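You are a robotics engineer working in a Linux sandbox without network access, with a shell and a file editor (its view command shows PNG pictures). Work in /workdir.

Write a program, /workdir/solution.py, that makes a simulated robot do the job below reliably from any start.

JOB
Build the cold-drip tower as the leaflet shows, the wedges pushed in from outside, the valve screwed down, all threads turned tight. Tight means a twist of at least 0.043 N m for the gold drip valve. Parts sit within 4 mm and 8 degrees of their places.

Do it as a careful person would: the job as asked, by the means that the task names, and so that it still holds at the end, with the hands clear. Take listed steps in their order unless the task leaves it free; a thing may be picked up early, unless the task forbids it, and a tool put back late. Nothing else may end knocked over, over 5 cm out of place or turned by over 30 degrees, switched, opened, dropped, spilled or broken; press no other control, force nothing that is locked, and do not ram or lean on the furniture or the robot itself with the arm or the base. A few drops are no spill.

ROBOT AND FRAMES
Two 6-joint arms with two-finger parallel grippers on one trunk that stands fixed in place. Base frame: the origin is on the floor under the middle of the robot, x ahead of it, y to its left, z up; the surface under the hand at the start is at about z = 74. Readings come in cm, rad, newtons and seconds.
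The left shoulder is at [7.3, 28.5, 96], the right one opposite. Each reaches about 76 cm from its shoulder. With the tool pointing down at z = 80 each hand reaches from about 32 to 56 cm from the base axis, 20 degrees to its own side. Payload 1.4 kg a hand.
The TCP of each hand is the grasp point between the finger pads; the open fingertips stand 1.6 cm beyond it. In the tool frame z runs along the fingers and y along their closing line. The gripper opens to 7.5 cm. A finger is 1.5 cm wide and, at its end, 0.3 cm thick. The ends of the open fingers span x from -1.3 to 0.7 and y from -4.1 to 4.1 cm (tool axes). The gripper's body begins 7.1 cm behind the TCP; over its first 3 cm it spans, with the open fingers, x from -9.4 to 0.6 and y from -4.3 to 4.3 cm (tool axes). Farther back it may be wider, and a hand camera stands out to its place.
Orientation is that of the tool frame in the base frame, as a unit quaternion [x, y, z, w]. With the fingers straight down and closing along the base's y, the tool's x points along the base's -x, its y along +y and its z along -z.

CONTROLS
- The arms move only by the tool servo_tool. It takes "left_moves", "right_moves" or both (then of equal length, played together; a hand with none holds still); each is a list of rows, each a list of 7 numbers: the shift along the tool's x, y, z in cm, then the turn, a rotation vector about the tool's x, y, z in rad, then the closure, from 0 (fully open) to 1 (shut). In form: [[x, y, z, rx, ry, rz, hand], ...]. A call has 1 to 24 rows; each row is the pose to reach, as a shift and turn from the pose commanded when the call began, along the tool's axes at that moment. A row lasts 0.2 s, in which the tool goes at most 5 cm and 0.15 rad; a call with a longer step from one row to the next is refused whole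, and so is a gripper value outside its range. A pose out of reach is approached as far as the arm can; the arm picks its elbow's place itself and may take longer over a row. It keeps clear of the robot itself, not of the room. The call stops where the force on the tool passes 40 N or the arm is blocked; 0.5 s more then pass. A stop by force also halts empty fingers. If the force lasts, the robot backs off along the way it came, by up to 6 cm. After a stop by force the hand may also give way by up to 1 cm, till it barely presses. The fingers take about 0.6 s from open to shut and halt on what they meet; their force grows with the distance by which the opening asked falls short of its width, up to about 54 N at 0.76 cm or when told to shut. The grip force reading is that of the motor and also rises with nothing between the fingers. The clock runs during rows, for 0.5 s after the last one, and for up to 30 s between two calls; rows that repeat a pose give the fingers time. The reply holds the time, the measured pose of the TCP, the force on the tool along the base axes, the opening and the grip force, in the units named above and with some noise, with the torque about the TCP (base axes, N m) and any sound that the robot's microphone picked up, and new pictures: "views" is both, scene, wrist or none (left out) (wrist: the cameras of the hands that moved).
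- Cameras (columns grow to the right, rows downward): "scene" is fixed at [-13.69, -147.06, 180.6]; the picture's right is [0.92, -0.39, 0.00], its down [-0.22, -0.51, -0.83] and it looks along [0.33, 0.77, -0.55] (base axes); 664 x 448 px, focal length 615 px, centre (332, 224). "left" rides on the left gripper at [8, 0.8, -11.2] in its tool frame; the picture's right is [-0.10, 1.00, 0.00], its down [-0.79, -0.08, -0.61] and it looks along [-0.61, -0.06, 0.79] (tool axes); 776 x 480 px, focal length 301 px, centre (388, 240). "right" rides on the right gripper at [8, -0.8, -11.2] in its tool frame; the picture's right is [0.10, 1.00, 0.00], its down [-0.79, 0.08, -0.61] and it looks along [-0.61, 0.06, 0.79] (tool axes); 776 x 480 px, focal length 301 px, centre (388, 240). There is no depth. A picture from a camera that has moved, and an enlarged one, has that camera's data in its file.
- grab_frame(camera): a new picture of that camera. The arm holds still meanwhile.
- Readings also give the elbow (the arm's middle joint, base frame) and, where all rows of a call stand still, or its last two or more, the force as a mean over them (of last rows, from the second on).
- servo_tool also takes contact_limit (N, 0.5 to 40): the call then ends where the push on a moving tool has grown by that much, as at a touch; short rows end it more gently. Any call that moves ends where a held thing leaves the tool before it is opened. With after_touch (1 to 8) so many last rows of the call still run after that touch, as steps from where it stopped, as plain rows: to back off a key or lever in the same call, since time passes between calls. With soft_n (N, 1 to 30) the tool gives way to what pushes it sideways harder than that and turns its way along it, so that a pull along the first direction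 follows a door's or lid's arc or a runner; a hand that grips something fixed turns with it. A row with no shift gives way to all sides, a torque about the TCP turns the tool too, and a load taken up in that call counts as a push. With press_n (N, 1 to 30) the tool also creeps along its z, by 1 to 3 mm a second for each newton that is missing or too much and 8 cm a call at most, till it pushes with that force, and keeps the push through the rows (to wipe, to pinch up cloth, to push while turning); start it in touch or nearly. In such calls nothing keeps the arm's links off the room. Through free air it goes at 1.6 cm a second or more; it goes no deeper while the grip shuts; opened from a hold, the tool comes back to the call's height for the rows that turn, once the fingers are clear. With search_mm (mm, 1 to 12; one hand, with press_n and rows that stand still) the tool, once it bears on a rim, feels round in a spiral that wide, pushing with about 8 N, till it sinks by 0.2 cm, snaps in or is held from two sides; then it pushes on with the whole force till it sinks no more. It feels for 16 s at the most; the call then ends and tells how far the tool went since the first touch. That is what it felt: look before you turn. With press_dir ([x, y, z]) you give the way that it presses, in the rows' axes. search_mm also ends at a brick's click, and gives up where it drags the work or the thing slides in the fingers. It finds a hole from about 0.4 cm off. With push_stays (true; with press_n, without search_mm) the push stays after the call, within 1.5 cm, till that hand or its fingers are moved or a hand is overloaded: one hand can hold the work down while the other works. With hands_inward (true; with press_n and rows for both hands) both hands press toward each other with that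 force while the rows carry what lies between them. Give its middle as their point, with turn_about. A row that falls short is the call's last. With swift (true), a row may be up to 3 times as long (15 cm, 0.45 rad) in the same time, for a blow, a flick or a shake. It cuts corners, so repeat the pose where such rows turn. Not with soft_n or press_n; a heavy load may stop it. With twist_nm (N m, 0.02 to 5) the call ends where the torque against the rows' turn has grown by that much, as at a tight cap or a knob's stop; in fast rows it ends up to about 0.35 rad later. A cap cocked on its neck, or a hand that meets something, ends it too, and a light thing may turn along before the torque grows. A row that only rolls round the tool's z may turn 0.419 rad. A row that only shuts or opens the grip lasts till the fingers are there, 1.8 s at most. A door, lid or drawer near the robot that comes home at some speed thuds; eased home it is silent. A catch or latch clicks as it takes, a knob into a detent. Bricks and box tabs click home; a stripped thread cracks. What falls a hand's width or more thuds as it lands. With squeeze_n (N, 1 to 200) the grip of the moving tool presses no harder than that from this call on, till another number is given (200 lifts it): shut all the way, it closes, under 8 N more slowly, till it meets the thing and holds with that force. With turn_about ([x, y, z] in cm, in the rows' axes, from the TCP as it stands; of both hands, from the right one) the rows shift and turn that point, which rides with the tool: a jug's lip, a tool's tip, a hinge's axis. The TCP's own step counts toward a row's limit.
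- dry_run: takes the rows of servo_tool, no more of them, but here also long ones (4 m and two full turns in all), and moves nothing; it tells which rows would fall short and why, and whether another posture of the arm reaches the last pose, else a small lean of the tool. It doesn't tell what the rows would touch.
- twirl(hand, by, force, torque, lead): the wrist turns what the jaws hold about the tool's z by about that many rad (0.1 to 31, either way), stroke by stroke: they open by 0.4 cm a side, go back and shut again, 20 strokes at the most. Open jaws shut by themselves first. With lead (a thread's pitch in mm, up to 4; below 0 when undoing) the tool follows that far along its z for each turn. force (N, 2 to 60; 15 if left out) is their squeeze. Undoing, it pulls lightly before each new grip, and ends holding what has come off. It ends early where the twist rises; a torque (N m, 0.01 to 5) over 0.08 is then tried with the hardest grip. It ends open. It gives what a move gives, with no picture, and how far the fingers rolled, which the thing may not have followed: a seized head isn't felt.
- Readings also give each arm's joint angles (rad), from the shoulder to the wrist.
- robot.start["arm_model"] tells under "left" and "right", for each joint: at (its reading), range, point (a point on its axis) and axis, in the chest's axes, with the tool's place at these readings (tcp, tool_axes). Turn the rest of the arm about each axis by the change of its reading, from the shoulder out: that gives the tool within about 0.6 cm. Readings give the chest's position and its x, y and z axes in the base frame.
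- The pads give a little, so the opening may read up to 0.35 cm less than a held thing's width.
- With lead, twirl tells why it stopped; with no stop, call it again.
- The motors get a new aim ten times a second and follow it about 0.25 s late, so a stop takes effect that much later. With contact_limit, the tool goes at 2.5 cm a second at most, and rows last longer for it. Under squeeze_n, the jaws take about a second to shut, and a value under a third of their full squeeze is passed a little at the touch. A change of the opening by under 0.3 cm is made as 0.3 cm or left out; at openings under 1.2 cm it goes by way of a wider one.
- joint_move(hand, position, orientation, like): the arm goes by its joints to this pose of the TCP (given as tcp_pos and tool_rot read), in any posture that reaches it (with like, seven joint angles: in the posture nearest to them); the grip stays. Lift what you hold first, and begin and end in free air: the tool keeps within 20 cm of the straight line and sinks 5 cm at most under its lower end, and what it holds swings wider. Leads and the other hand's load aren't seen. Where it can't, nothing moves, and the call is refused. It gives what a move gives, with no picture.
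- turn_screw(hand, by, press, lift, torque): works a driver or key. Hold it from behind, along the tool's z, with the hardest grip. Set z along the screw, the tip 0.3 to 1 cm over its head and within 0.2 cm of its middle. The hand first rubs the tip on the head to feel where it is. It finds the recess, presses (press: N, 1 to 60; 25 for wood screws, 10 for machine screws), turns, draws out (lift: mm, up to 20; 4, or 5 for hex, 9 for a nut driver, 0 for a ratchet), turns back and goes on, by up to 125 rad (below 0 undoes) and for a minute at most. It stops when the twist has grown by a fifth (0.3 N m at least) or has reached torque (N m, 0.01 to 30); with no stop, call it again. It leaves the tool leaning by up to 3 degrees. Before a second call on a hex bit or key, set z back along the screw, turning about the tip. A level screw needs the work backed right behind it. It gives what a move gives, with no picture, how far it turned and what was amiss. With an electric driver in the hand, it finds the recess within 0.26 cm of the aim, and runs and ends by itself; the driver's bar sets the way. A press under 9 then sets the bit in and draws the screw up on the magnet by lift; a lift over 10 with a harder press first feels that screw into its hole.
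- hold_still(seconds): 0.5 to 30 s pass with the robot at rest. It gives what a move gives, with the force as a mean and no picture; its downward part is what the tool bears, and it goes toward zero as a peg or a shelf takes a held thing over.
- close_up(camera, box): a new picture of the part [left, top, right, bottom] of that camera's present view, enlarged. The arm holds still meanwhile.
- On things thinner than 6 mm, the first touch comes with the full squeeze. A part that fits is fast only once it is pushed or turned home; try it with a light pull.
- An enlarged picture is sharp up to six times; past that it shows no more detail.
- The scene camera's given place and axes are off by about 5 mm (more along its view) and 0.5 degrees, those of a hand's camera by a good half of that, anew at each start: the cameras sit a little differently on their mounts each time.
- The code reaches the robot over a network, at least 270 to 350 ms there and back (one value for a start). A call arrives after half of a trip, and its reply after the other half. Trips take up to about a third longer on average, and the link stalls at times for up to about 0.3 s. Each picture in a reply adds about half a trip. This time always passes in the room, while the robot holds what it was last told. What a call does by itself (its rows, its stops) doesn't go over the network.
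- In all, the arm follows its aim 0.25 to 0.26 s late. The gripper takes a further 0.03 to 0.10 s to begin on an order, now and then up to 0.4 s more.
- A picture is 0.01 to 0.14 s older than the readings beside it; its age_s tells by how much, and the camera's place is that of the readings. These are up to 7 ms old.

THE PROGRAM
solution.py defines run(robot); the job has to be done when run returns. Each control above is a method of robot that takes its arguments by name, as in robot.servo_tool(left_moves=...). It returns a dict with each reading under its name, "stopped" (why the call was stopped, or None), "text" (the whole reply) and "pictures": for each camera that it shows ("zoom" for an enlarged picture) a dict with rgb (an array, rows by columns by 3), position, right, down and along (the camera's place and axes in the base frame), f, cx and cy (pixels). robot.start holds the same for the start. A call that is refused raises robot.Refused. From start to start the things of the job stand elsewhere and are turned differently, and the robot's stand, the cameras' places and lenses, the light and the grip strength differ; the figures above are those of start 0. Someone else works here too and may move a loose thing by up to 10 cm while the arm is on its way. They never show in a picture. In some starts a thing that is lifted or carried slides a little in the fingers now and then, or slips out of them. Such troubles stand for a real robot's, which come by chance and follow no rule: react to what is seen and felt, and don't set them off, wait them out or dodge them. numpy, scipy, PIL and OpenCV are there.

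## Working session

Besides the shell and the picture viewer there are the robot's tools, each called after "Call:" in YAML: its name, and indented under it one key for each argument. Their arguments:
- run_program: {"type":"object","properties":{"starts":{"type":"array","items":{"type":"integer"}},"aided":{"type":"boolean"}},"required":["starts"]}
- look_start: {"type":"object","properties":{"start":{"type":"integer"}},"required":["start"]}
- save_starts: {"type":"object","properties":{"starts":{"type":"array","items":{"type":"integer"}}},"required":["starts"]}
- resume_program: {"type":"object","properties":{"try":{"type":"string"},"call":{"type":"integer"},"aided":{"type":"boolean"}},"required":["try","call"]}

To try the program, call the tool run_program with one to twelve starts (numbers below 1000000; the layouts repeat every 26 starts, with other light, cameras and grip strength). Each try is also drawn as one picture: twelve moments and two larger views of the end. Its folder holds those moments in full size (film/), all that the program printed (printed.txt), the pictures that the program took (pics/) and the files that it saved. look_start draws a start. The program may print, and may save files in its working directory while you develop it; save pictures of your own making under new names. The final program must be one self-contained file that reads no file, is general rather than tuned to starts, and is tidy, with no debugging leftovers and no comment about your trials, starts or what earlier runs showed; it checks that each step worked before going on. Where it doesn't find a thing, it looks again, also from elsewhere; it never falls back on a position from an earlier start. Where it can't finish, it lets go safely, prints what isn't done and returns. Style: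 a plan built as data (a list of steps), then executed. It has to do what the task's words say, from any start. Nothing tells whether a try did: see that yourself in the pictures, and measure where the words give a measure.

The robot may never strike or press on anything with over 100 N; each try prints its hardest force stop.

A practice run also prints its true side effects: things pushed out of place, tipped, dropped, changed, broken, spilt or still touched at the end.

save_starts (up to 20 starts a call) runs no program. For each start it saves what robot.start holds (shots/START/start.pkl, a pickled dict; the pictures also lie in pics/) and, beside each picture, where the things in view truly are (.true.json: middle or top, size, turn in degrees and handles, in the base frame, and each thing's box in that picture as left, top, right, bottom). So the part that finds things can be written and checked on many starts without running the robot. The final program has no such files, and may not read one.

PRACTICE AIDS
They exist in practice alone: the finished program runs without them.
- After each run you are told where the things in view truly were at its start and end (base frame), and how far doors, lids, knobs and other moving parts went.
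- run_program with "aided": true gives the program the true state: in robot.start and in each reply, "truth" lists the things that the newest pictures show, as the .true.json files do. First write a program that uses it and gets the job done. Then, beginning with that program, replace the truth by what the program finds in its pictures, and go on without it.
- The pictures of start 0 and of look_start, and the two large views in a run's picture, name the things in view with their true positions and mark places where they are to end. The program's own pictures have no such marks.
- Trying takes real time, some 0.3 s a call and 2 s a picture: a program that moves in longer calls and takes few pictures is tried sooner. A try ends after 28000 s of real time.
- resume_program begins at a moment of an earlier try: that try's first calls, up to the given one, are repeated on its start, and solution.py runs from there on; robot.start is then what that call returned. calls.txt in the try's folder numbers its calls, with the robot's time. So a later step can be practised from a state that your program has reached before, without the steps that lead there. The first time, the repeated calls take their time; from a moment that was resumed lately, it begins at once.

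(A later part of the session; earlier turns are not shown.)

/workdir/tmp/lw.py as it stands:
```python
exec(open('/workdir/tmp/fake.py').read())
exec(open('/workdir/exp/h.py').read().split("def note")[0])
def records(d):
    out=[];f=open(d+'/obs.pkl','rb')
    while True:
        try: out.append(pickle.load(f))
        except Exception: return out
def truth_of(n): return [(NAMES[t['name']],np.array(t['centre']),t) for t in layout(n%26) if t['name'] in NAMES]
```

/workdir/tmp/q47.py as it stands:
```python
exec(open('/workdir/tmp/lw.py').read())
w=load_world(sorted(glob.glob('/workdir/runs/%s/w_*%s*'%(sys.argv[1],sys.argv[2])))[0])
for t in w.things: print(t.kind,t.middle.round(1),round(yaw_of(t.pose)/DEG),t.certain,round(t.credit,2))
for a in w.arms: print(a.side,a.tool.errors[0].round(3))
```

Call:
run_program:
  starts: [21,46,48,51,56,59,62,64,65,66,68,71]

```text
start 21: the program ran to its end; ended at 2581 s after 1493 calls; force stops 0; side effects: none; picture: runs/045_start21/film.png
truly, at the start (base frame, cm): walnut tower base middle [33.1, -5.6, 75.0], turned 161.0 degrees; walnut upright middle [45.6, 24.0, 86.3], turned -84.0 degrees; bamboo wedge middle [19.8, 11.4, 74.9], turned -60.0 degrees; walnut upright middle [46.5, 15.0, 86.3], turned -84.0 degrees; bamboo wedge middle [37.6, -23.2, 74.9], turned -104.0 degrees; short walnut shelf middle [21.6, 30.8, 75.4], turned -124.0 degrees; long walnut shelf middle [34.7, 23.9, 75.8], turned -90.0 degrees; gold drip dish middle [24.5, -48.1, 74.7], turned -180.0 degrees; small glass carafe middle [28.0, -22.4, 77.1], turned -137.0 degrees; white carafe collar middle [29.1, -38.2, 74.9], turned -65.0 degrees; short brewing glass middle [19.1, -39.8, 76.6], turned -98.0 degrees; steel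 tea basket middle [49.9, -5.2, 76.3], turned -169.0 degrees; white drip spreader middle [47.1, -19.7, 75.0], turned 128.0 degrees; tall blue water glass middle [42.2, -33.0, 77.7], turned 77.0 degrees; round walnut lid middle [51.2, -30.3, 74.8], turned 179.0 degrees; gold drip valve middle [24.3, -33.1, 74.8], turned -160.0 degrees
truly, at the end (base frame, cm): walnut tower base middle [33.4, -8.9, 75.0], turned 60.0 degrees; walnut upright middle [29.8, -15.1, 86.3], turned -120.0 degrees; bamboo wedge middle [37.3, -2.3, 97.1], turned 58.0 degrees; walnut upright middle [37.0, -2.7, 86.3], turned -122.0 degrees; bamboo wedge middle [29.5, -15.5, 97.1], turned -120.0 degrees; short walnut shelf middle [33.4, -8.9, 86.2], turned -120.0 degrees; long walnut shelf middle [33.4, -8.9, 95.6], turned -120.0 degrees; gold drip dish middle [33.3, -9.0, 76.2], turned 149.0 degrees; small glass carafe middle [33.2, -9.1, 79.0], turned 103.0 degrees; short brewing glass middle [33.3, -8.9, 86.9], turned 51.0 degrees; steel tea basket middle [33.2, -8.9, 88.1], turned -154.0 degrees; white drip spreader middle [33.3, -9.0, 90.8], turned 143.0 degrees; tall blue water glass middle [33.3, -8.8, 97.4], turned -25.0 degrees; round walnut lid middle [33.4, -8.8, 101.3], turned 46.0 degrees; gold drip valve middle [33.3, -8.8, 99.6], turned 67.0 degrees; beech valve rest middle [43.6, -44.0, 78.1], turned -90.0 degrees
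set the base: the fingers do not get to the base
press the first wedge home: the wedge does not sit in its place

start 46: the program ran to its end; ended at 2319 s after 1351 calls; force stops 0; side effects: none; picture: runs/045_start46/film.png
truly, at the start (base frame, cm): walnut tower base middle [54.6, -6.6, 75.0], turned -32.0 degrees; walnut upright middle [55.7, 36.9, 86.3], turned -100.0 degrees; bamboo wedge middle [37.8, -4.0, 74.9], turned 117.0 degrees; walnut upright middle [54.2, 28.0, 86.3], turned -100.0 degrees; bamboo wedge middle [62.2, -24.9, 74.9], turned -10.0 degrees; short walnut shelf middle [30.8, 35.4, 75.3], turned -124.0 degrees; long walnut shelf middle [41.8, 9.4, 74.6], turned -3.0 degrees; gold drip dish middle [30.3, -18.3, 74.7], turned -151.0 degrees; small glass carafe middle [40.0, -44.4, 77.1], turned -178.0 degrees; white carafe collar middle [31.7, -8.5, 74.9], turned -177.0 degrees; short brewing glass middle [40.4, -24.0, 76.6], turned -169.0 degrees; steel tea basket middle [39.7, -33.9, 76.3], turned 38.0 degrees; white drip spreader middle [63.8, -34.9, 75.0], turned -168.0 degrees; tall blue water glass middle [53.6, -21.0, 77.7], turned -90.0 degrees; round walnut lid middle [49.7, -30.9, 74.8], turned -110.0 degrees; gold drip valve middle [32.3, -26.6, 74.8], turned -139.0 degrees
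truly, at the end (base frame, cm): walnut tower base middle [30.8, 9.6, 75.0], turned -99.0 degrees; walnut upright middle [31.9, 16.7, 86.3], turned -99.0 degrees; bamboo wedge middle [29.6, 2.1, 97.1], turned -99.0 degrees; walnut upright middle [29.7, 2.5, 86.3], turned -99.0 degrees; bamboo wedge middle [32.0, 17.2, 97.1], turned 81.0 degrees; short walnut shelf middle [30.9, 9.6, 86.2], turned 81.0 degrees; long walnut shelf middle [30.8, 9.6, 95.6], turned -99.0 degrees; short brewing glass middle [30.9, 9.5, 86.9], turned -105.0 degrees; steel tea basket middle [30.9, 9.6, 88.1], turned 180.0 degrees; white drip spreader middle [30.9, 9.5, 90.8], turned -87.0 degrees; tall blue water glass middle [30.8, 9.8, 97.4], turned -150.0 degrees; round walnut lid middle [30.8, 9.7, 101.3], turned -95.0 degrees; gold drip valve middle [30.8, 9.8, 99.6], turned 110.0 degrees; beech shelf rest middle [38.2, 25.8, 74.6], turned -102.0 degrees; beech valve rest middle [53.6, -39.0, 78.1], turned -90.0 degrees
first wedge: the fingers do not get to the wedge

start 48: the program ran to its end; ended at 1325 s after 801 calls; force stops 0; side effects: none; picture: runs/045_start48/film.png
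truly, at the start (base frame, cm): walnut tower base middle [51.2, 4.3, 75.0], turned -92.0 degrees; walnut upright middle [65.7, 36.8, 86.3], turned -114.0 degrees; bamboo wedge middle [37.1, 20.9, 74.9], turned -36.0 degrees; walnut upright middle [62.0, 28.6, 86.3], turned -114.0 degrees; bamboo wedge middle [38.8, 6.3, 74.9], turned 144.0 degrees; short walnut shelf middle [36.5, 33.9, 75.8], turned 94.0 degrees; long walnut shelf middle [48.8, 33.5, 75.8], turned -80.0 degrees; gold drip dish middle [40.9, -45.1, 74.7], turned -34.0 degrees; small glass carafe middle [48.2, -14.4, 77.1], turned -89.0 degrees; white carafe collar middle [41.1, -31.2, 74.9], turned 168.0 degrees; short brewing glass middle [63.0, -0.5, 76.6], turned 53.0 degrees; steel tea basket middle [80.3, -17.4, 76.3], turned -144.0 degrees; white drip spreader middle [39.9, -5.4, 75.0], turned -90.0 degrees; tall blue water glass middle [64.8, 15.9, 77.7], turned 24.0 degrees; round walnut lid middle [66.6, -44.5, 74.8], turned -97.0 degrees; gold drip valve middle [50.3, -33.8, 74.8], turned 141.0 degrees
truly, at the end (base frame, cm): walnut tower base middle [43.8, -4.5, 75.0], turned -130.0 degrees; walnut upright middle [48.5, 1.0, 86.3], turned -130.0 degrees; bamboo wedge middle [37.1, 20.9, 74.9], turned -36.0 degrees; walnut upright middle [39.2, -10.0, 86.3], turned -130.0 degrees; bamboo wedge middle [38.8, 6.3, 74.9], turned 144.0 degrees; short walnut shelf middle [43.8, -4.6, 86.2], turned 50.0 degrees; long walnut shelf middle [48.8, 33.5, 75.8], turned -80.0 degrees; gold drip dish middle [43.8, -4.6, 76.2], turned -135.0 degrees; small glass carafe middle [43.7, -4.7, 79.0], turned 127.0 degrees; white carafe collar middle [43.8, -4.7, 82.1], turned 39.0 degrees; short brewing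 glass middle [43.8, -4.7, 86.9], turned -33.0 degrees; steel tea basket middle [82.4, -16.9, 76.3], turned -147.0 degrees; white drip spreader middle [60.3, -44.8, 75.0], turned 180.0 degrees; tall blue water glass middle [64.8, 15.9, 77.7], turned 24.0 degrees; round walnut lid middle [66.6, -44.5, 74.8], turned -97.0 degrees; gold drip valve middle [50.3, -33.8, 74.8], turned 141.0 degrees
set the base: the fingers missed the basket
set the base: the right arm cannot reach there
dish: the dish is not where it was
brewing glass: the brewing glass is not where it was
basket: no hand can bring the basket to its place
basket: no hand can bring the basket to its place
basket: no hand can bring the basket to its place
basket: no hand can bring the basket to its place
basket: no hand can bring the basket to its place
basket: no hand can bring the basket to its place
basket: no hand can bring the basket to its place
Not done: basket, spreader, long shelf, first wedge, press the first wedge home, second wedge, press the second wedge home, blue glass, lid, valve, screw the valve down, see to the first wedge, see to the second wedge

start 51: the program ran to its end; ended at 2746 s after 1613 calls; force stops 0; side effects: none; picture: runs/045_start51/film.png
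truly, at the start (base frame, cm): walnut tower base middle [56.7, -0.6, 75.0], turned -87.0 degrees; walnut upright middle [71.9, 24.9, 86.3], turned -120.0 degrees; bamboo wedge middle [26.0, -31.3, 74.9], turned -32.0 degrees; walnut upright middle [67.5, 17.0, 86.3], turned -120.0 degrees; bamboo wedge middle [24.9, 9.7, 74.9], turned -98.0 degrees; short walnut shelf middle [32.5, 10.4, 75.8], turned 85.0 degrees; long walnut shelf middle [39.6, 2.3, 75.8], turned 77.0 degrees; gold drip dish middle [35.9, -40.7, 74.7], turned -72.0 degrees; small glass carafe middle [33.1, -31.8, 77.1], turned -7.0 degrees; white carafe collar middle [37.2, -13.8, 74.9], turned -93.0 degrees; short brewing glass middle [44.1, -53.4, 76.6], turned -83.0 degrees; steel tea basket middle [54.6, -29.0, 76.3], turned -22.0 degrees; white drip spreader middle [54.5, -41.3, 75.0], turned 82.0 degrees; tall blue water glass middle [45.9, -19.7, 77.7], turned 2.0 degrees; round walnut lid middle [44.2, -62.7, 74.8], turned -6.0 degrees; gold drip valve middle [60.8, -54.6, 74.8], turned -23.0 degrees
truly, at the end (base frame, cm): walnut tower base middle [33.9, -18.2, 75.0], turned -1.0 degrees; walnut upright middle [41.1, -18.3, 86.3], turned 179.0 degrees; bamboo wedge middle [41.5, -18.3, 97.1], turned 1.0 degrees; walnut upright middle [26.7, -18.1, 86.3], turned -180.0 degrees; bamboo wedge middle [26.2, -18.1, 97.1], turned -180.0 degrees; short walnut shelf middle [33.9, -18.2, 86.2], turned -1.0 degrees; long walnut shelf middle [33.8, -18.2, 95.6], turned -1.0 degrees; gold drip dish middle [33.8, -18.3, 76.2], turned 75.0 degrees; small glass carafe middle [33.7, -18.3, 79.0], turned 7.0 degrees; short brewing glass middle [33.8, -18.2, 86.9], turned -35.0 degrees; steel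 tea basket middle [33.7, -18.2, 88.1], turned -23.0 degrees; white drip spreader middle [33.8, -18.2, 90.8], turned 126.0 degrees; tall blue water glass middle [33.7, -18.2, 97.4], turned -79.0 degrees; round walnut lid middle [33.8, -18.2, 101.3], turned -90.0 degrees; gold drip valve middle [33.7, -18.2, 99.6], turned 53.0 degrees; beech valve rest middle [53.6, -49.0, 78.1], turned -90.0 degrees
set the base: the carafe has been moved
press the first wedge home: the wedge does not sit in its place
blue glass: the blue glass does not go into its place

start 56: the program ran to its end; ended at 2407 s after 1477 calls; force stops 0; side effects: none; picture: runs/045_start56/film.png
truly, at the start (base frame, cm): walnut tower base middle [53.6, -1.3, 75.0], turned 90.0 degrees; walnut upright middle [56.8, 31.2, 86.3], turned -60.0 degrees; bamboo wedge middle [36.3, 18.1, 74.9], turned 166.0 degrees; walnut upright middle [61.2, 23.3, 86.3], turned -60.0 degrees; bamboo wedge middle [39.1, -12.2, 74.9], turned -45.0 degrees; short walnut shelf middle [32.3, 35.7, 75.7], turned 87.0 degrees; long walnut shelf middle [45.2, 33.0, 75.5], turned -101.0 degrees; gold drip dish middle [41.8, 6.0, 74.7], turned -103.0 degrees; small glass carafe middle [28.6, -28.4, 77.1], turned 96.0 degrees; white carafe collar middle [59.0, -46.9, 74.9], turned -91.0 degrees; short brewing glass middle [36.8, -30.7, 76.6], turned -122.0 degrees; steel tea basket middle [57.6, -16.4, 76.3], turned -175.0 degrees; white drip spreader middle [29.3, -12.9, 75.0], turned 11.0 degrees; tall blue water glass middle [48.9, -21.3, 77.7], turned 24.0 degrees; round walnut lid middle [30.0, 0.7, 74.8], turned -25.0 degrees; gold drip valve middle [42.4, -48.7, 74.8], turned 116.0 degrees
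truly, at the end (base frame, cm): walnut tower base middle [43.2, -6.3, 75.0], turned -150.0 degrees; walnut upright middle [36.9, -9.8, 86.3], turned -150.0 degrees; bamboo wedge middle [36.5, -10.0, 97.1], turned -152.0 degrees; walnut upright middle [49.4, -2.7, 86.3], turned -150.0 degrees; bamboo wedge middle [49.8, -2.5, 97.1], turned 30.0 degrees; short walnut shelf middle [43.2, -6.2, 86.2], turned 30.0 degrees; long walnut shelf middle [43.2, -6.2, 95.6], turned -151.0 degrees; short brewing glass middle [43.1, -6.2, 86.9], turned 88.0 degrees; steel tea basket middle [43.2, -6.2, 88.1], turned -161.0 degrees; white drip spreader middle [43.3, -6.2, 90.8], turned 26.0 degrees; tall blue water glass middle [43.0, -6.2, 97.4], turned -151.0 degrees; round walnut lid middle [43.1, -6.1, 101.3], turned 116.0 degrees; gold drip valve middle [43.0, -6.2, 99.6], turned 0.0 degrees; beech shelf rest middle [37.9, 29.1, 74.6], turned -97.0 degrees; beech valve rest middle [53.6, -39.0, 78.1], turned -90.0 degrees
set the base: the wedge has been moved
set the base: the carafe has been moved
collar: the brewing glass has been moved

start 59: the program ran to its end; ended at 2457 s after 1493 calls; force stops 0; side effects: none; picture: runs/045_start59/film.png
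truly, at the start (base frame, cm): walnut tower base middle [47.2, -14.8, 75.0], turned -93.0 degrees; walnut upright middle [62.3, 27.0, 86.3], turned -62.0 degrees; bamboo wedge middle [32.6, -14.8, 74.9], turned 115.0 degrees; walnut upright middle [66.5, 19.0, 86.3], turned -62.0 degrees; bamboo wedge middle [57.5, -15.5, 74.9], turned -165.0 degrees; short walnut shelf middle [33.3, 4.2, 75.5], turned 99.0 degrees; long walnut shelf middle [33.1, 30.7, 74.6], turned 101.0 degrees; gold drip dish middle [55.5, 1.5, 74.7], turned 173.0 degrees; small glass carafe middle [28.8, -44.0, 77.1], turned -19.0 degrees; white carafe collar middle [29.3, -31.8, 74.9], turned 30.0 degrees; short brewing glass middle [50.6, -38.5, 76.6], turned 159.0 degrees; steel tea basket middle [60.4, -32.3, 76.3], turned 47.0 degrees; white drip spreader middle [39.4, -57.7, 75.0], turned -109.0 degrees; tall blue water glass middle [29.1, -22.8, 77.7], turned 50.0 degrees; round walnut lid middle [38.9, -38.5, 74.8], turned -51.0 degrees; gold drip valve middle [28.1, -52.5, 74.8], turned -163.0 degrees
truly, at the end (base frame, cm): walnut tower base middle [40.4, -11.4, 75.0], turned -140.0 degrees; walnut upright middle [34.9, -16.1, 86.3], turned -140.0 degrees; bamboo wedge middle [46.2, -6.5, 97.1], turned 41.0 degrees; walnut upright middle [45.9, -6.8, 86.3], turned -140.0 degrees; bamboo wedge middle [34.4, -16.4, 97.1], turned -140.0 degrees; short walnut shelf middle [40.4, -11.4, 86.2], turned 40.0 degrees; long walnut shelf middle [40.3, -11.4, 95.6], turned 40.0 degrees; gold drip dish middle [40.3, -11.5, 76.2], turned 153.0 degrees; small glass carafe middle [40.3, -11.5, 79.0], turned -143.0 degrees; white carafe collar middle [40.2, -11.6, 82.1], turned -108.0 degrees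; short brewing glass middle [40.5, -11.4, 86.9], turned 5.0 degrees; steel tea basket middle [40.5, -11.4, 88.1], turned 89.0 degrees; white drip spreader middle [40.5, -11.4, 90.8], turned 22.0 degrees; tall blue water glass middle [40.2, -11.4, 97.4], turned -109.0 degrees; round walnut lid middle [40.3, -11.4, 101.3], turned -91.0 degrees; gold drip valve middle [40.2, -11.4, 99.6], turned 94.0 degrees
second upright: the wedge has been moved
brewing glass: the brewing glass is not to be seen in the fingers

start 62: the program ran to its end; ended at 2271 s after 1358 calls; force stops 0; side effects: none; picture: runs/045_start62/film.png
truly, at the start (base frame, cm): walnut tower base middle [44.1, -8.9, 75.0], turned 152.0 degrees; walnut upright middle [51.6, 21.8, 86.3], turned -83.0 degrees; bamboo wedge middle [26.5, -9.2, 74.9], turned 177.0 degrees; walnut upright middle [52.7, 12.9, 86.3], turned -83.0 degrees; bamboo wedge middle [51.7, -26.2, 74.9], turned 39.0 degrees; short walnut shelf middle [23.7, 9.7, 75.6], turned -110.0 degrees; long walnut shelf middle [38.4, 20.7, 75.4], turned -114.0 degrees; gold drip dish middle [36.8, -40.2, 74.7], turned -45.0 degrees; small glass carafe middle [20.7, -46.3, 77.1], turned -168.0 degrees; white carafe collar middle [52.2, -64.7, 74.9], turned -100.0 degrees; short brewing glass middle [44.8, -30.0, 76.6], turned -89.0 degrees; steel tea basket middle [58.7, -44.1, 76.3], turned -2.0 degrees; white drip spreader middle [40.5, -49.6, 75.0], turned -157.0 degrees; tall blue water glass middle [28.4, -26.9, 77.7], turned 106.0 degrees; round walnut lid middle [32.5, -59.1, 74.8], turned 170.0 degrees; gold drip valve middle [54.4, -34.0, 74.8], turned -105.0 degrees
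truly, at the end (base frame, cm): walnut tower base middle [32.3, -9.2, 75.0], turned -131.0 degrees; walnut upright middle [27.5, -14.6, 86.3], turned -131.0 degrees; bamboo wedge middle [27.2, -15.0, 97.1], turned -130.0 degrees; walnut upright middle [37.0, -3.8, 86.3], turned -132.0 degrees; bamboo wedge middle [37.3, -3.5, 97.1], turned 48.0 degrees; short walnut shelf middle [32.3, -9.2, 86.2], turned -131.0 degrees; long walnut shelf middle [32.3, -9.2, 95.6], turned -131.0 degrees; gold drip dish middle [32.1, -9.2, 76.2], turned 34.0 degrees; short brewing glass middle [32.2, -9.3, 86.9], turned 155.0 degrees; steel tea basket middle [32.3, -9.3, 88.1], turned 62.0 degrees; white drip spreader middle [32.2, -9.3, 90.8], turned -153.0 degrees; tall blue water glass middle [32.3, -9.1, 97.4], turned -40.0 degrees; round walnut lid middle [32.2, -9.1, 101.3], turned 140.0 degrees; gold drip valve middle [32.3, -9.1, 99.6], turned 123.0 degrees; beech valve rest middle [48.6, -54.0, 78.1], turned -90.0 degrees
set the base: the blue glass has been moved
dish: the dish is not where it was
dish: the spreader has been moved

start 64: the program ran to its end; ended at 2016 s after 1194 calls; force stops 0; side effects: dt water is still touched; picture: runs/045_start64/film.png
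truly, at the start (base frame, cm): walnut tower base middle [48.4, 14.8, 75.0], turned -87.0 degrees; walnut upright middle [70.3, 53.7, 86.3], turned -107.0 degrees; bamboo wedge middle [52.2, 36.5, 74.9], turned -134.0 degrees; walnut upright middle [67.6, 45.1, 86.3], turned -107.0 degrees; bamboo wedge middle [37.9, 15.1, 74.9], turned -33.0 degrees; short walnut shelf middle [26.2, 41.3, 75.5], turned 100.0 degrees; long walnut shelf middle [37.3, 44.9, 75.8], turned -93.0 degrees; gold drip dish middle [30.6, 5.7, 74.7], turned 77.0 degrees; small glass carafe middle [34.4, 26.3, 77.1], turned -137.0 degrees; white carafe collar middle [39.4, -17.5, 74.9], turned 145.0 degrees; short brewing glass middle [27.4, 16.2, 76.6], turned -141.0 degrees; steel tea basket middle [50.7, -4.9, 76.3], turned -110.0 degrees; white drip spreader middle [60.4, 1.7, 75.0], turned 173.0 degrees; tall blue water glass middle [27.8, -26.3, 77.7], turned 174.0 degrees; round walnut lid middle [29.7, -14.7, 74.8], turned 135.0 degrees; gold drip valve middle [37.0, -1.1, 74.8], turned 58.0 degrees
truly, at the end (base frame, cm): walnut tower base middle [32.5, -13.7, 75.0], turned 20.0 degrees; walnut upright middle [39.3, -11.3, 86.3], turned -162.0 degrees; bamboo wedge middle [25.2, -16.2, 97.1], turned -161.0 degrees; walnut upright middle [25.7, -16.1, 86.3], turned -161.0 degrees; bamboo wedge middle [39.7, -11.1, 97.1], turned 18.0 degrees; short walnut shelf middle [32.5, -13.7, 86.2], turned 19.0 degrees; long walnut shelf middle [32.5, -13.7, 95.6], turned 19.0 degrees; gold drip dish middle [32.4, -13.7, 76.2], turned -126.0 degrees; small glass carafe middle [32.3, -13.8, 79.0], turned -131.0 degrees; short brewing glass middle [32.4, -13.7, 86.9], turned -170.0 degrees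; steel tea basket middle [32.4, -13.7, 88.1], turned -75.0 degrees; white drip spreader middle [32.4, -13.6, 90.8], turned 103.0 degrees; tall blue water glass middle [45.5, -25.9, 79.3], turned 95.0 degrees; round walnut lid middle [53.8, 53.8, 74.8], turned -105.0 degrees; gold drip valve middle [37.0, -1.1, 74.8], turned 58.0 degrees; beech valve rest middle [53.6, -19.0, 78.1], turned -90.0 degrees
spreader: the spreader is not where it was
press the first wedge home: the fingers do not get to the wedge
blue glass: the blue glass has slipped
blue glass: the blue glass cannot go into its place as it is held
blue glass: the blue glass cannot go into its place as it is held
blue glass: the blue glass cannot go into its place as it is held
blue glass: the blue glass cannot go into its place as it is held
blue glass: the blue glass cannot go into its place as it is held
blue glass: the blue glass cannot go into its place as it is held
clear the right hand: the blue glass cannot go into its place as it is held
clear the right hand: the blue glass cannot go into its place as it is held
clear the right hand: the blue glass cannot go into its place as it is held
clear the right hand: the blue glass cannot go into its place as it is held
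clear the right hand: the blue glass cannot go into its place as it is held
clear the right hand: the blue glass cannot go into its place as it is held
clear the right hand: the blue glass cannot go into its place as it is held
Not done: blue glass, lid, valve, screw the valve down, see to the first wedge, see to the second wedge

start 65: the program ran to its end; ended at 2064 s after 1220 calls; force stops 0; side effects: none; picture: runs/045_start65/film.png
truly, at the start (base frame, cm): walnut tower base middle [33.7, -12.0, 75.0], turned -9.0 degrees; walnut upright middle [59.1, 23.2, 86.3], turned -129.0 degrees; bamboo wedge middle [26.1, -1.1, 74.9], turned 16.0 degrees; walnut upright middle [53.5, 16.2, 86.3], turned -129.0 degrees; bamboo wedge middle [49.4, -11.3, 74.9], turned 151.0 degrees; short walnut shelf middle [29.7, 17.7, 75.8], turned -104.0 degrees; long walnut shelf middle [41.0, 12.0, 75.8], turned -105.0 degrees; gold drip dish middle [50.8, -42.9, 74.7], turned 90.0 degrees; small glass carafe middle [28.9, -41.4, 77.1], turned -71.0 degrees; white carafe collar middle [35.6, -52.9, 74.9], turned -97.0 degrees; short brewing glass middle [25.0, -25.6, 76.6], turned 28.0 degrees; steel tea basket middle [39.7, -44.3, 76.3], turned -90.0 degrees; white drip spreader middle [59.0, -54.7, 75.0], turned -127.0 degrees; tall blue water glass middle [48.5, -33.6, 77.7], turned 11.0 degrees; round walnut lid middle [32.8, -65.2, 74.8], turned 73.0 degrees; gold drip valve middle [53.3, -18.2, 74.8], turned 123.0 degrees
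truly, at the end (base frame, cm): walnut tower base middle [32.8, -15.0, 75.0], turned -1.0 degrees; walnut upright middle [40.0, -15.1, 86.3], turned 178.0 degrees; bamboo wedge middle [40.5, -15.1, 97.1], turned -1.0 degrees; walnut upright middle [25.6, -14.8, 86.3], turned 179.0 degrees; bamboo wedge middle [25.2, -14.8, 97.1], turned 178.0 degrees; short walnut shelf middle [32.8, -15.0, 86.2], turned 179.0 degrees; long walnut shelf middle [32.8, -15.0, 95.6], turned 179.0 degrees; gold drip dish middle [32.7, -15.1, 76.2], turned -150.0 degrees; small glass carafe middle [32.7, -15.1, 79.0], turned 139.0 degrees; short brewing glass middle [32.8, -15.0, 86.9], turned 12.0 degrees; steel tea basket middle [32.9, -14.9, 88.1], turned -77.0 degrees; white drip spreader middle [32.8, -14.9, 90.8], turned -84.0 degrees; tall blue water glass middle [32.7, -15.0, 97.4], turned 157.0 degrees; round walnut lid middle [32.7, -15.0, 101.3], turned -98.0 degrees; gold drip valve middle [32.7, -15.0, 99.6], turned 62.0 degrees; beech valve rest middle [48.6, -54.0, 78.1], turned -90.0 degrees

start 66: the program ran to its end; ended at 2577 s after 1528 calls; force stops 0; side effects: none; picture: runs/045_start66/film.png
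truly, at the start (base frame, cm): walnut tower base middle [55.0, 5.9, 75.0], turned 77.0 degrees; walnut upright middle [56.7, 34.1, 86.3], turned -103.0 degrees; bamboo wedge middle [28.7, 7.5, 74.9], turned 102.0 degrees; walnut upright middle [54.8, 25.3, 86.3], turned -103.0 degrees; bamboo wedge middle [36.4, 9.4, 74.9], turned -82.0 degrees; short walnut shelf middle [28.6, 30.4, 75.8], turned -94.0 degrees; long walnut shelf middle [40.9, 29.6, 75.8], turned -85.0 degrees; gold drip dish middle [35.4, 1.2, 74.7], turned 5.0 degrees; small glass carafe middle [52.2, -28.5, 77.1], turned 71.0 degrees; white carafe collar middle [74.2, -27.9, 74.9], turned -34.0 degrees; short brewing glass middle [63.4, -23.8, 76.6], turned -174.0 degrees; steel tea basket middle [61.3, -34.2, 76.3], turned 82.0 degrees; white drip spreader middle [29.5, -22.5, 75.0], turned -107.0 degrees; tall blue water glass middle [45.2, -20.1, 77.7], turned 3.0 degrees; round walnut lid middle [41.7, -7.7, 74.8], turned -13.0 degrees; gold drip valve middle [25.8, -40.2, 74.8], turned -179.0 degrees
truly, at the end (base frame, cm): walnut tower base middle [35.1, -10.1, 75.0], turned 20.0 degrees; walnut upright middle [41.8, -7.6, 86.3], turned -160.0 degrees; bamboo wedge middle [42.2, -7.5, 97.1], turned 20.0 degrees; walnut upright middle [28.3, -12.5, 86.3], turned -160.0 degrees; bamboo wedge middle [27.9, -12.7, 97.1], turned -161.0 degrees; short walnut shelf middle [35.1, -10.0, 86.2], turned -160.0 degrees; long walnut shelf middle [35.1, -10.0, 95.6], turned 20.0 degrees; short brewing glass middle [35.0, -10.1, 86.9], turned -169.0 degrees; steel tea basket middle [34.9, -10.0, 88.1], turned 101.0 degrees; white drip spreader middle [34.8, -10.0, 90.8], turned -178.0 degrees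; tall blue water glass middle [35.0, -10.0, 97.4], turned -122.0 degrees; round walnut lid middle [35.0, -10.0, 101.3], turned 179.0 degrees; gold drip valve middle [35.0, -10.0, 99.6], turned 115.0 degrees; beech shelf rest middle [36.4, 29.2, 74.6], turned -85.0 degrees; beech valve rest middle [53.6, -39.0, 78.1], turned -90.0 degrees
brewing glass: the valve has been moved

start 68: the program ran to its end; ended at 2160 s after 1257 calls; force stops 0; side effects: none; picture: runs/045_start68/film.png
truly, at the start (base frame, cm): walnut tower base middle [43.2, -8.3, 75.0], turned 32.0 degrees; walnut upright middle [56.3, 17.0, 86.3], turned -92.0 degrees; bamboo wedge middle [27.3, -6.6, 74.9], turned 108.0 degrees; walnut upright middle [56.0, 8.0, 86.3], turned -92.0 degrees; bamboo wedge middle [59.3, -24.3, 74.9], turned 124.0 degrees; short walnut shelf middle [30.6, 15.6, 75.5], turned -103.0 degrees; long walnut shelf middle [44.1, 21.2, 75.8], turned -77.0 degrees; gold drip dish middle [28.5, -51.9, 74.7], turned -28.0 degrees; small glass carafe middle [25.7, -26.3, 77.1], turned -159.0 degrees; white carafe collar middle [51.3, -52.4, 74.9], turned 46.0 degrees; short brewing glass middle [37.5, -24.9, 76.6], turned 133.0 degrees; steel tea basket middle [48.0, -24.7, 76.3], turned 14.0 degrees; white drip spreader middle [37.6, -38.5, 75.0], turned 30.0 degrees; tall blue water glass middle [63.9, -36.2, 77.7], turned -59.0 degrees; round walnut lid middle [59.9, -2.6, 74.8], turned 12.0 degrees; gold drip valve middle [49.7, -37.6, 75.3], turned 60.0 degrees
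truly, at the end (base frame, cm): walnut tower base middle [35.6, -7.3, 75.0], turned 80.0 degrees; walnut upright middle [34.2, -14.3, 86.3], turned -101.0 degrees; bamboo wedge middle [36.9, 0.4, 97.1], turned 80.0 degrees; walnut upright middle [36.8, -0.2, 86.3], turned -101.0 degrees; bamboo wedge middle [34.1, -14.7, 97.1], turned -101.0 degrees; short walnut shelf middle [35.5, -7.2, 86.2], turned -100.0 degrees; long walnut shelf middle [35.5, -7.2, 95.6], turned -101.0 degrees; gold drip dish middle [35.6, -7.2, 76.2], turned 67.0 degrees; small glass carafe middle [35.6, -7.2, 79.0], turned -109.0 degrees; short brewing glass middle [35.5, -7.2, 86.9], turned 108.0 degrees; steel tea basket middle [35.4, -7.2, 88.1], turned 82.0 degrees; white drip spreader middle [35.5, -7.2, 90.8], turned 158.0 degrees; tall blue water glass middle [35.4, -7.3, 97.4], turned -104.0 degrees; round walnut lid middle [35.5, -7.3, 101.3], turned -108.0 degrees; gold drip valve middle [35.4, -7.3, 99.6], turned 155.0 degrees; beech valve rest middle [53.5, -43.1, 78.1], turned -122.0 degrees

start 71: the program ran to its end; ended at 2387 s after 1394 calls; force stops 0; side effects: none; picture: runs/045_start71/film.png
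truly, at the start (base frame, cm): walnut tower base middle [42.8, -2.0, 75.0], turned 157.0 degrees; walnut upright middle [60.7, 32.6, 86.3], turned -123.0 degrees; bamboo wedge middle [41.9, -18.6, 74.9], turned -171.0 degrees; walnut upright middle [55.9, 25.0, 86.3], turned -123.0 degrees; bamboo wedge middle [21.9, -12.3, 74.9], turned -25.0 degrees; short walnut shelf middle [22.4, 5.8, 74.6], turned -83.0 degrees; long walnut shelf middle [42.3, 29.6, 75.7], turned 72.0 degrees; gold drip dish middle [35.2, -58.0, 74.7], turned 0.0 degrees; small glass carafe middle [35.2, -46.7, 77.1], turned -107.0 degrees; white carafe collar middle [51.4, -53.9, 74.9], turned -130.0 degrees; short brewing glass middle [36.3, -24.9, 76.6], turned 108.0 degrees; steel tea basket middle [60.6, -40.4, 76.3], turned 81.0 degrees; white drip spreader middle [38.5, -38.8, 75.0], turned -160.0 degrees; tall blue water glass middle [51.3, -21.6, 77.7], turned 53.0 degrees; round walnut lid middle [50.8, -34.4, 74.8], turned 166.0 degrees; gold drip valve middle [28.3, -33.1, 74.8], turned -126.0 degrees
truly, at the end (base frame, cm): walnut tower base middle [33.9, -2.7, 75.0], turned -110.0 degrees; walnut upright middle [36.4, 4.1, 86.3], turned -110.0 degrees; bamboo wedge middle [31.3, -9.9, 97.1], turned -113.0 degrees; walnut upright middle [31.5, -9.4, 86.3], turned -110.0 degrees; bamboo wedge middle [36.6, 4.5, 97.1], turned 69.0 degrees; short walnut shelf middle [34.0, -2.6, 86.2], turned -110.0 degrees; long walnut shelf middle [34.0, -2.6, 95.6], turned -110.0 degrees; gold drip dish middle [33.8, -2.8, 76.2], turned 114.0 degrees; small glass carafe middle [33.7, -2.8, 79.0], turned 172.0 degrees; short brewing glass middle [33.9, -2.7, 86.9], turned -2.0 degrees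; steel tea basket middle [33.9, -2.7, 88.1], turned 166.0 degrees; white drip spreader middle [33.9, -2.7, 90.8], turned -46.0 degrees; tall blue water glass middle [33.9, -2.5, 97.4], turned -21.0 degrees; round walnut lid middle [33.9, -2.6, 101.3], turned 108.0 degrees; gold drip valve middle [33.9, -2.5, 99.6], turned 117.0 degrees; beech valve rest middle [48.6, -44.0, 78.1], turned -90.0 degrees
set the base: the valve has been moved
```

```bash
cd /workdir
grep -h "valve rest" shots/16/pics/*.true.json | head -3; python3 -c "
import json,glob
for f in glob.glob('shots/16/pics/*.true.json'):
    d=json.load(open(f)); T=d['things'] if isinstance(d,dict) and 'things' in d else d
    for t in T:
        if 'valve' in t['name']: print(f,str(t)[:170])
"; python3 tmp/q47.py 045_start68 look-over | grep -E "stand|valve"; grep -n "STEP blue glass" runs/045_start64/log.txt; sed -n '/STEP blue glass/,$p' runs/045_start64/log.txt | cut -c1-200 | head -70
```

```text
shots/16/pics/000_scene.true.json {'name': 'gold drip valve', 'centre': [49.7, -37.6, 75.3], 'size': [2.6, 2.6, 8.9], 'yaw': 60.0, 'tilt': 90, 'foot_top_z': [74.0, 76.6]}
shots/16/pics/000_right.true.json {'name': 'gold drip valve', 'centre': [49.7, -37.6, 75.3], 'size': [2.6, 2.6, 8.9], 'yaw': 60.0, 'tilt': 90, 'foot_top_z': [74.0, 76.6], 'box': [306, 241, 344, 282]}
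shots/16/pics/000_left.true.json {'name': 'gold drip valve', 'centre': [49.7, -37.6, 75.3], 'size': [2.6, 2.6, 8.9], 'yaw': 60.0, 'tilt': 90, 'foot_top_z': [74.0, 76.6], 'box': [141, 249, 163, 291]}
stand [ 53.6 -43.3  78.1] 58 True 0.97
valve [ 49.7 -37.7  75.3] 63 True 0.97
323:1101 1818.5 STEP blue glass
1101 1818.5 STEP blue glass
1101 1818.5 PICK blue glass right cost 0.34 tilt 30 [ 27.79 -26.33  77.75]
1108 1834.4   steer r tool z9.32 [-1.6  2.8 -0.8] [ 8 13 -3] x0.6 F [-0.5, -2.4, 2.6] w 7.07 r:sta96 r:sho91 r:upr74 r:res- r:dis69 r:col76 r:upr97 r:blu73 r:blu68
1110 1838.1   steer r tool z6.97 [-2.   1.5 -1.5] [ 4 13  0] x0.8 F [-0.4, -1.1, 2.6] w 7.07  r:blu64
1112 1841.7   steer r tool z4.89 [-1.1  1.1  0.2] [2 6 2] x0.7 F [1.4, -1.2, 2.8] w 7.07  r:blu57
1115 1847.4   held [ -1.16   0.54   0.32 -13.85  -3.18   6.03] w 5.55
1115 1847.4 PLACE blue glass
1118 1861.6 !! servo_tool stopped in row 7 (right hand): the held thing left the tool; the commanded pose is now the measured one None
1120 1863.8 TROUBLE the blue glass has slipped
1131 1875.7   searched right [ 32. -43. 106.] missing ['blue glass'] unsure []
1143 1875.7   searched scene [ 23.  19. 188.] missing ['blue glass'] unsure []
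1158 1901.8   searched scene [ 23.  19. 188.] missing ['blue glass'] unsure []
1172 1918.0   searched left [ 22.  44. 108.] missing ['blue glass'] unsure [('blue glass', [46.0, -26.0])]
1175 1940.1   searched right [ 25. -53. 110.] missing [] unsure []
1175 1940.1 PICK blue glass right cost 18.89 tilt 90 [ 45.9  -25.81  76.78]
1182 1975.4   steer r tool z8.57 [-1.2 -4.3 -0. ] [-2  5 -5] x0.9 F [-0.9, -1.3, 4.0] w 7.07 lu52 r:bas100 r:upr92 r:sho98 r:sta99 r:rac100 r:val93 r:blu58 r:blu55
1184 1980.7   steer r tool z5.88 [-1.4 -2.4 -0.1] [-1  0  0] x1.0 F [0.7, -1.1, 2.6] w 7.07  r:blu56
1186 1985.6   steer r tool z3.75 [-0.3 -1.2 -0. ] [-2  2 -2] x0.8 F [0.6, -1.4, 3.8] w 7.07  r:blu53
1189 1993.1   held [ 0.44 -0.27  0.34  2.12 -4.   -0.82] w 5.49
1189 1993.1 PLACE blue glass
1189 1993.1 TROUBLE the blue glass cannot go into its place as it is held
1189 1993.1 PLACE the table
1189 1993.1 TROUBLE the blue glass cannot go into its place as it is held
1190 1998.0 PLACE blue glass
1190 1998.0 TROUBLE the blue glass cannot go into its place as it is held
1190 1998.0 PLACE the table
1190 1998.0 TROUBLE the blue glass cannot go into its place as it is held
1190 1998.0 PLACE blue glass
1190 1998.0 TROUBLE the blue glass cannot go into its place as it is held
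1190 1998.0 PLACE the table
1190 1998.0 TROUBLE the blue glass cannot go into its place as it is held
1190 1998.0 PLACE blue glass
1190 1998.0 TROUBLE the blue glass cannot go into its place as it is held
1190 1998.0 PLACE the table
1190 1998.0 TROUBLE the blue glass cannot go into its place as it is held
1190 1998.0 PLACE blue glass
1190 1998.0 TROUBLE the blue glass cannot go into its place as it is held
1190 1998.0 PLACE the table
1190 1998.0 TROUBLE the blue glass cannot go into its place as it is held
1190 1998.0 PLACE blue glass
1190 1998.0 TROUBLE the blue glass cannot go into its place as it is held
1190 1998.0 PLACE the table
1190 1998.0 TROUBLE the blue glass cannot go into its place as it is held
1191 2003.1 SNAP blue glass cpu 334
1191 2003.1 STEP clear the right hand
1191 2003.1 PLACE the table
1191 2003.1 TROUBLE the blue glass cannot go into its place as it is held
1191 2003.1 PLACE the table
1191 2003.1 TROUBLE the blue glass cannot go into its place as it is held
1191 2003.1 PLACE the table
1191 2003.1 TROUBLE the blue glass cannot go into its place as it is held
1191 2003.1 PLACE the table
1191 2003.1 TROUBLE the blue glass cannot go into its place as it is held
1191 2003.1 PLACE the table
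1191 2003.1 TROUBLE the blue glass cannot go into its place as it is held
1191 2003.1 PLACE the table
1191 2003.1 TROUBLE the blue glass cannot go into its place as it is held
1191 2003.1 PLACE the table
1191 2003.1 TROUBLE the blue glass cannot go into its place as it is held
1192 2009.7 SNAP clear the right hand cpu 339
1192 2009.7 STEP clear the left hand
1194 2015.3 SNAP clear the left hand cpu 339
```

```bash
cd /workdir && cat src/75_jobs.py src/90_plan.py
```

```text
# ---------------------------------------------------------------- the steps

def loose_parts(world, kind):
    """The parts of a kind that are not in their places; looks for them if none is known."""
    for attempt in range(3):
        parts = [thing for thing in world.all(kind) if thing not in world.placed.values()]
        if parts:
            return [thing for thing in parts if thing.certain] or [max(parts, key=lambda thing: thing.credit)]
        look_again(world, kind, attempt)
    raise Trouble(f'the {kind} is not to be seen')


def plan_move(world, thing, seat):
    """The best first move toward a seat, and where it leads: to that seat, or to a stopover for a new grasp."""
    things = obstacles(world, thing)
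    taking = [taking_costs(arm, thing, thing.pose, things) for arm in world.arms]
    giving = [giving_costs(arm, seat, world.poses(), things) for arm in world.arms]
    move = best_move(world.arms, thing.kind, taking, giving)
    best, least = (move.cost, move, seat), np.min(taking) + np.min(giving) + STOPOVER_COST
    for stopover in itertools.islice(stopovers(world, thing.kind, things), 80 * (thing.kind != 'upright')):
        if best[0] < least + 2 or least > 3 * TOO_COSTLY:
            break
        there = [taking_costs(arm, thing, stopover.local, things) for arm in world.arms]
        move = best_move(world.arms, thing.kind, taking, there)
        cost = move.cost + best_move(world.arms, thing.kind, there, giving).cost + STOPOVER_COST
        best = min(best, (cost, move, stopover), key=lambda option: option[0])
    return best


def put_down(arm):
    """Sets what an arm holds on a free spot of the table."""
    world, thing = arm.world, arm.held
    hold, things = arm.hold._replace(tool=inverse(thing.local)), obstacles(world, thing)
    seats = list(itertools.islice(stopovers(world, thing.kind, things), 100))
    tips = [carry(seat.local @ hold.tool, both_fingers(FINGER_PAD, arm.opening))[:, 2].min() for seat in seats]
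    seats = [seat._replace(local=shifted(seat.local, max(TABLE + 0.2 - tip, 0) * Z)) for seat, tip in zip(seats, tips)]
    costs = [giving_costs(arm, seat, {}, things, [hold]).min() + 0.02 * rank for rank, seat in enumerate(seats)]
    if not seats:
        raise Trouble(f'there is no room for the {thing.kind} on the table')
    place(arm, seats[np.argmin(costs)])


def free_hands(world, kind):
    """Sets down whatever the hands hold that is not of a kind."""
    for arm in world.arms:
        if arm.held and arm.held.kind != kind:
            put_down(arm)


def fetch(world, seat):
    """Picks up a part for a seat; tells the arm, and the seat or the stopover to which it is to bring the part."""
    thing, (cost, move, goal) = min(((thing, plan_move(world, thing, seat)) for thing in loose_parts(world, seat.kind)),
                                    key=lambda option: option[1][0])
    if cost > OUT_OF_REACH and draw_in(world, thing, obstacles(world, thing)):
        cost, move, goal = plan_move(world, thing, seat)
    if cost > 3 * TOO_COSTLY:
        raise Trouble(f'no hand can bring the {seat.kind} to its place')
    pick(thing, move)
    return move.arm, goal


def bring(world, seat):
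    """Brings a part of the seat's kind into the seat."""
    free_hands(world, seat.kind)
    for _ in range(4):
        arm, goal = next(((arm, seat) for arm in world.arms if arm.held), None) or fetch(world, seat)
        try:
            place(arm, goal)
            if goal is seat:
                return
        except Awkward:
            put_down(arm)
    raise Trouble(f'the {seat.kind} cannot be taken in a way that suits its place')


def fit_part(world, name):
    bring(world, SEATS[name])


def put_aside(world, thing, giving):
    """Moves a part to a free spot away from the tower's site, from which it can later go on to its seat."""
    free_hands(world, None)
    things, tower = obstacles(world, thing), {Standin('base', SHAPES['base']): world.site}
    draw_in(world, thing, things)
    taking, options = [taking_costs(arm, thing, thing.pose, things) for arm in world.arms], []
    seats = (seat for seat in stopovers(world, thing.kind, things) if room_at(thing.shape, seat.local, tower) >= 6)
    for seat in itertools.islice(seats, 100):
        there = [taking_costs(arm, thing, seat.local, things) for arm in world.arms]
        move, nearness = best_move(world.arms, thing.kind, taking, there), 20 / np.linalg.norm((seat.local - world.site)[:2, 3])
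        options.append((move.cost + move_cost(world.arms, thing.kind, there, giving) + nearness ** 2, move, seat))
    if not options:
        raise Trouble(f'there is no room for the {thing.kind} on the table')
    _, move, seat = min(options, key=lambda option: option[0])
    if move.cost > 3 * TOO_COSTLY:
        raise Trouble(f'no hand can put the {thing.kind} aside')
    pick(thing, move)
    place(move.arm, seat)


def gather(world):
    """Draws in the parts that lie too far out, or too close to the robot, to be taken."""
    for thing in list(world.things):
        draw_in(world, thing, {}, TOO_COSTLY / 2)


def choose_site(world):
    """Settles where the hands can best build the tower; that may be where the base is."""
    base, = loose_parts(world, 'base')
    loose = obstacles(world, base)
    clearing = clearing_costs(world, loose)
    least, world.site = rehearse(world, base.pose, loose, clearing).cost - STOPOVER_COST, base.pose
    for count, site in enumerate(itertools.islice(sites(world, loose), 50)):
        if count > 15 and least < 33:
            break
        cost = rehearse(world, site, loose, clearing, least).cost
        if cost < least:
            least, world.site = cost, site


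def set_base(world):
    """Clears the site and puts the base there."""
    free_hands(world, 'base')
    base, = loose_parts(world, 'base')
    loose = obstacles(world, base)
    rehearsal = rehearse(world, world.site, loose, clearing_costs(world, loose))
    for thing in rehearsal.aside:
        put_aside(world, thing, rehearsal.giving[thing.kind])
    turned = abs(wrap(yaw_of(world.site) - yaw_of(base.pose), np.pi))
    if base.parent or turned > 0.05 or np.linalg.norm(difference(world.site, base.pose)[:2]) > 0.5:
        bring(world, on_table('base', *world.site[:2, 3], yaw_of(world.site)))
    world.placed['base'], = loose_parts(world, 'base')


# ---------------------------------------------------------------- the plan

Step = namedtuple('Step', 'name action arguments needed', defaults=((), True))
PLAN = [
    Step('look over the table', survey),
    Step('draw in what is out of reach', gather, needed=False),
    Step('choose the site', choose_site),
    Step('set the base', set_base),
    *[Step(name, fit_part, (name,)) for name in list(SEATS)[:10]],
    Step('first wedge', fit_part, ('first wedge',)),
    Step('press the first wedge home', press_wedge, ('first wedge',)),
    Step('second wedge', fit_part, ('second wedge',)),
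    Step('press the second wedge home', press_wedge, ('second wedge',)),
    *[Step(name, fit_part, (name,)) for name in ('blue glass', 'lid', 'valve')],
    Step('screw the valve down', screw_down),
    Step('see to the first wedge', see_to_wedge, ('first wedge',)),
    Step('see to the second wedge', see_to_wedge, ('second wedge',)),
]
ATTEMPTS = 7


def recover(world):
    """Brings the hands into a state from which a step can begin anew, and notes the poses at which it went wrong."""
    for arm in world.arms:
        arm.snags.append(arm.pose)
        if arm.slipped:
            mend_hold(arm)
        back_away(arm, least=0 if arm.held else 8)
    find_lost(world)


def carry_out(world, step):
    """Tries a step until it has worked; tells whether it has."""
    for arm in world.arms:
        arm.snags.clear()
    for world.attempt in range(ATTEMPTS):
        try:
            if world.attempt:
                recover(world)
            step.action(world, *step.arguments)
            return True
        except (Trouble, world.robot.Refused, ValueError, IndexError) as trouble:
            print(f'{step.name}: {trouble}')
    return False


def clear_hand(world, arm):
    """Sets down what a hand holds and takes it away from the work."""
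    if arm.held:
        put_down(arm)
    back_away(arm)
    park(arm)


def run(robot):
    world = World(robot)
    done = sum(1 for _ in itertools.takewhile(lambda step: carry_out(world, step) or not step.needed, PLAN))
    for arm in sorted(world.arms, key=lambda arm: not arm.held):
        carry_out(world, Step(f'clear the {arm.side} hand', clear_hand, (arm,)))
    if done < len(PLAN):
        print('Not done:', ', '.join(step.name for step in PLAN[done:]))
```

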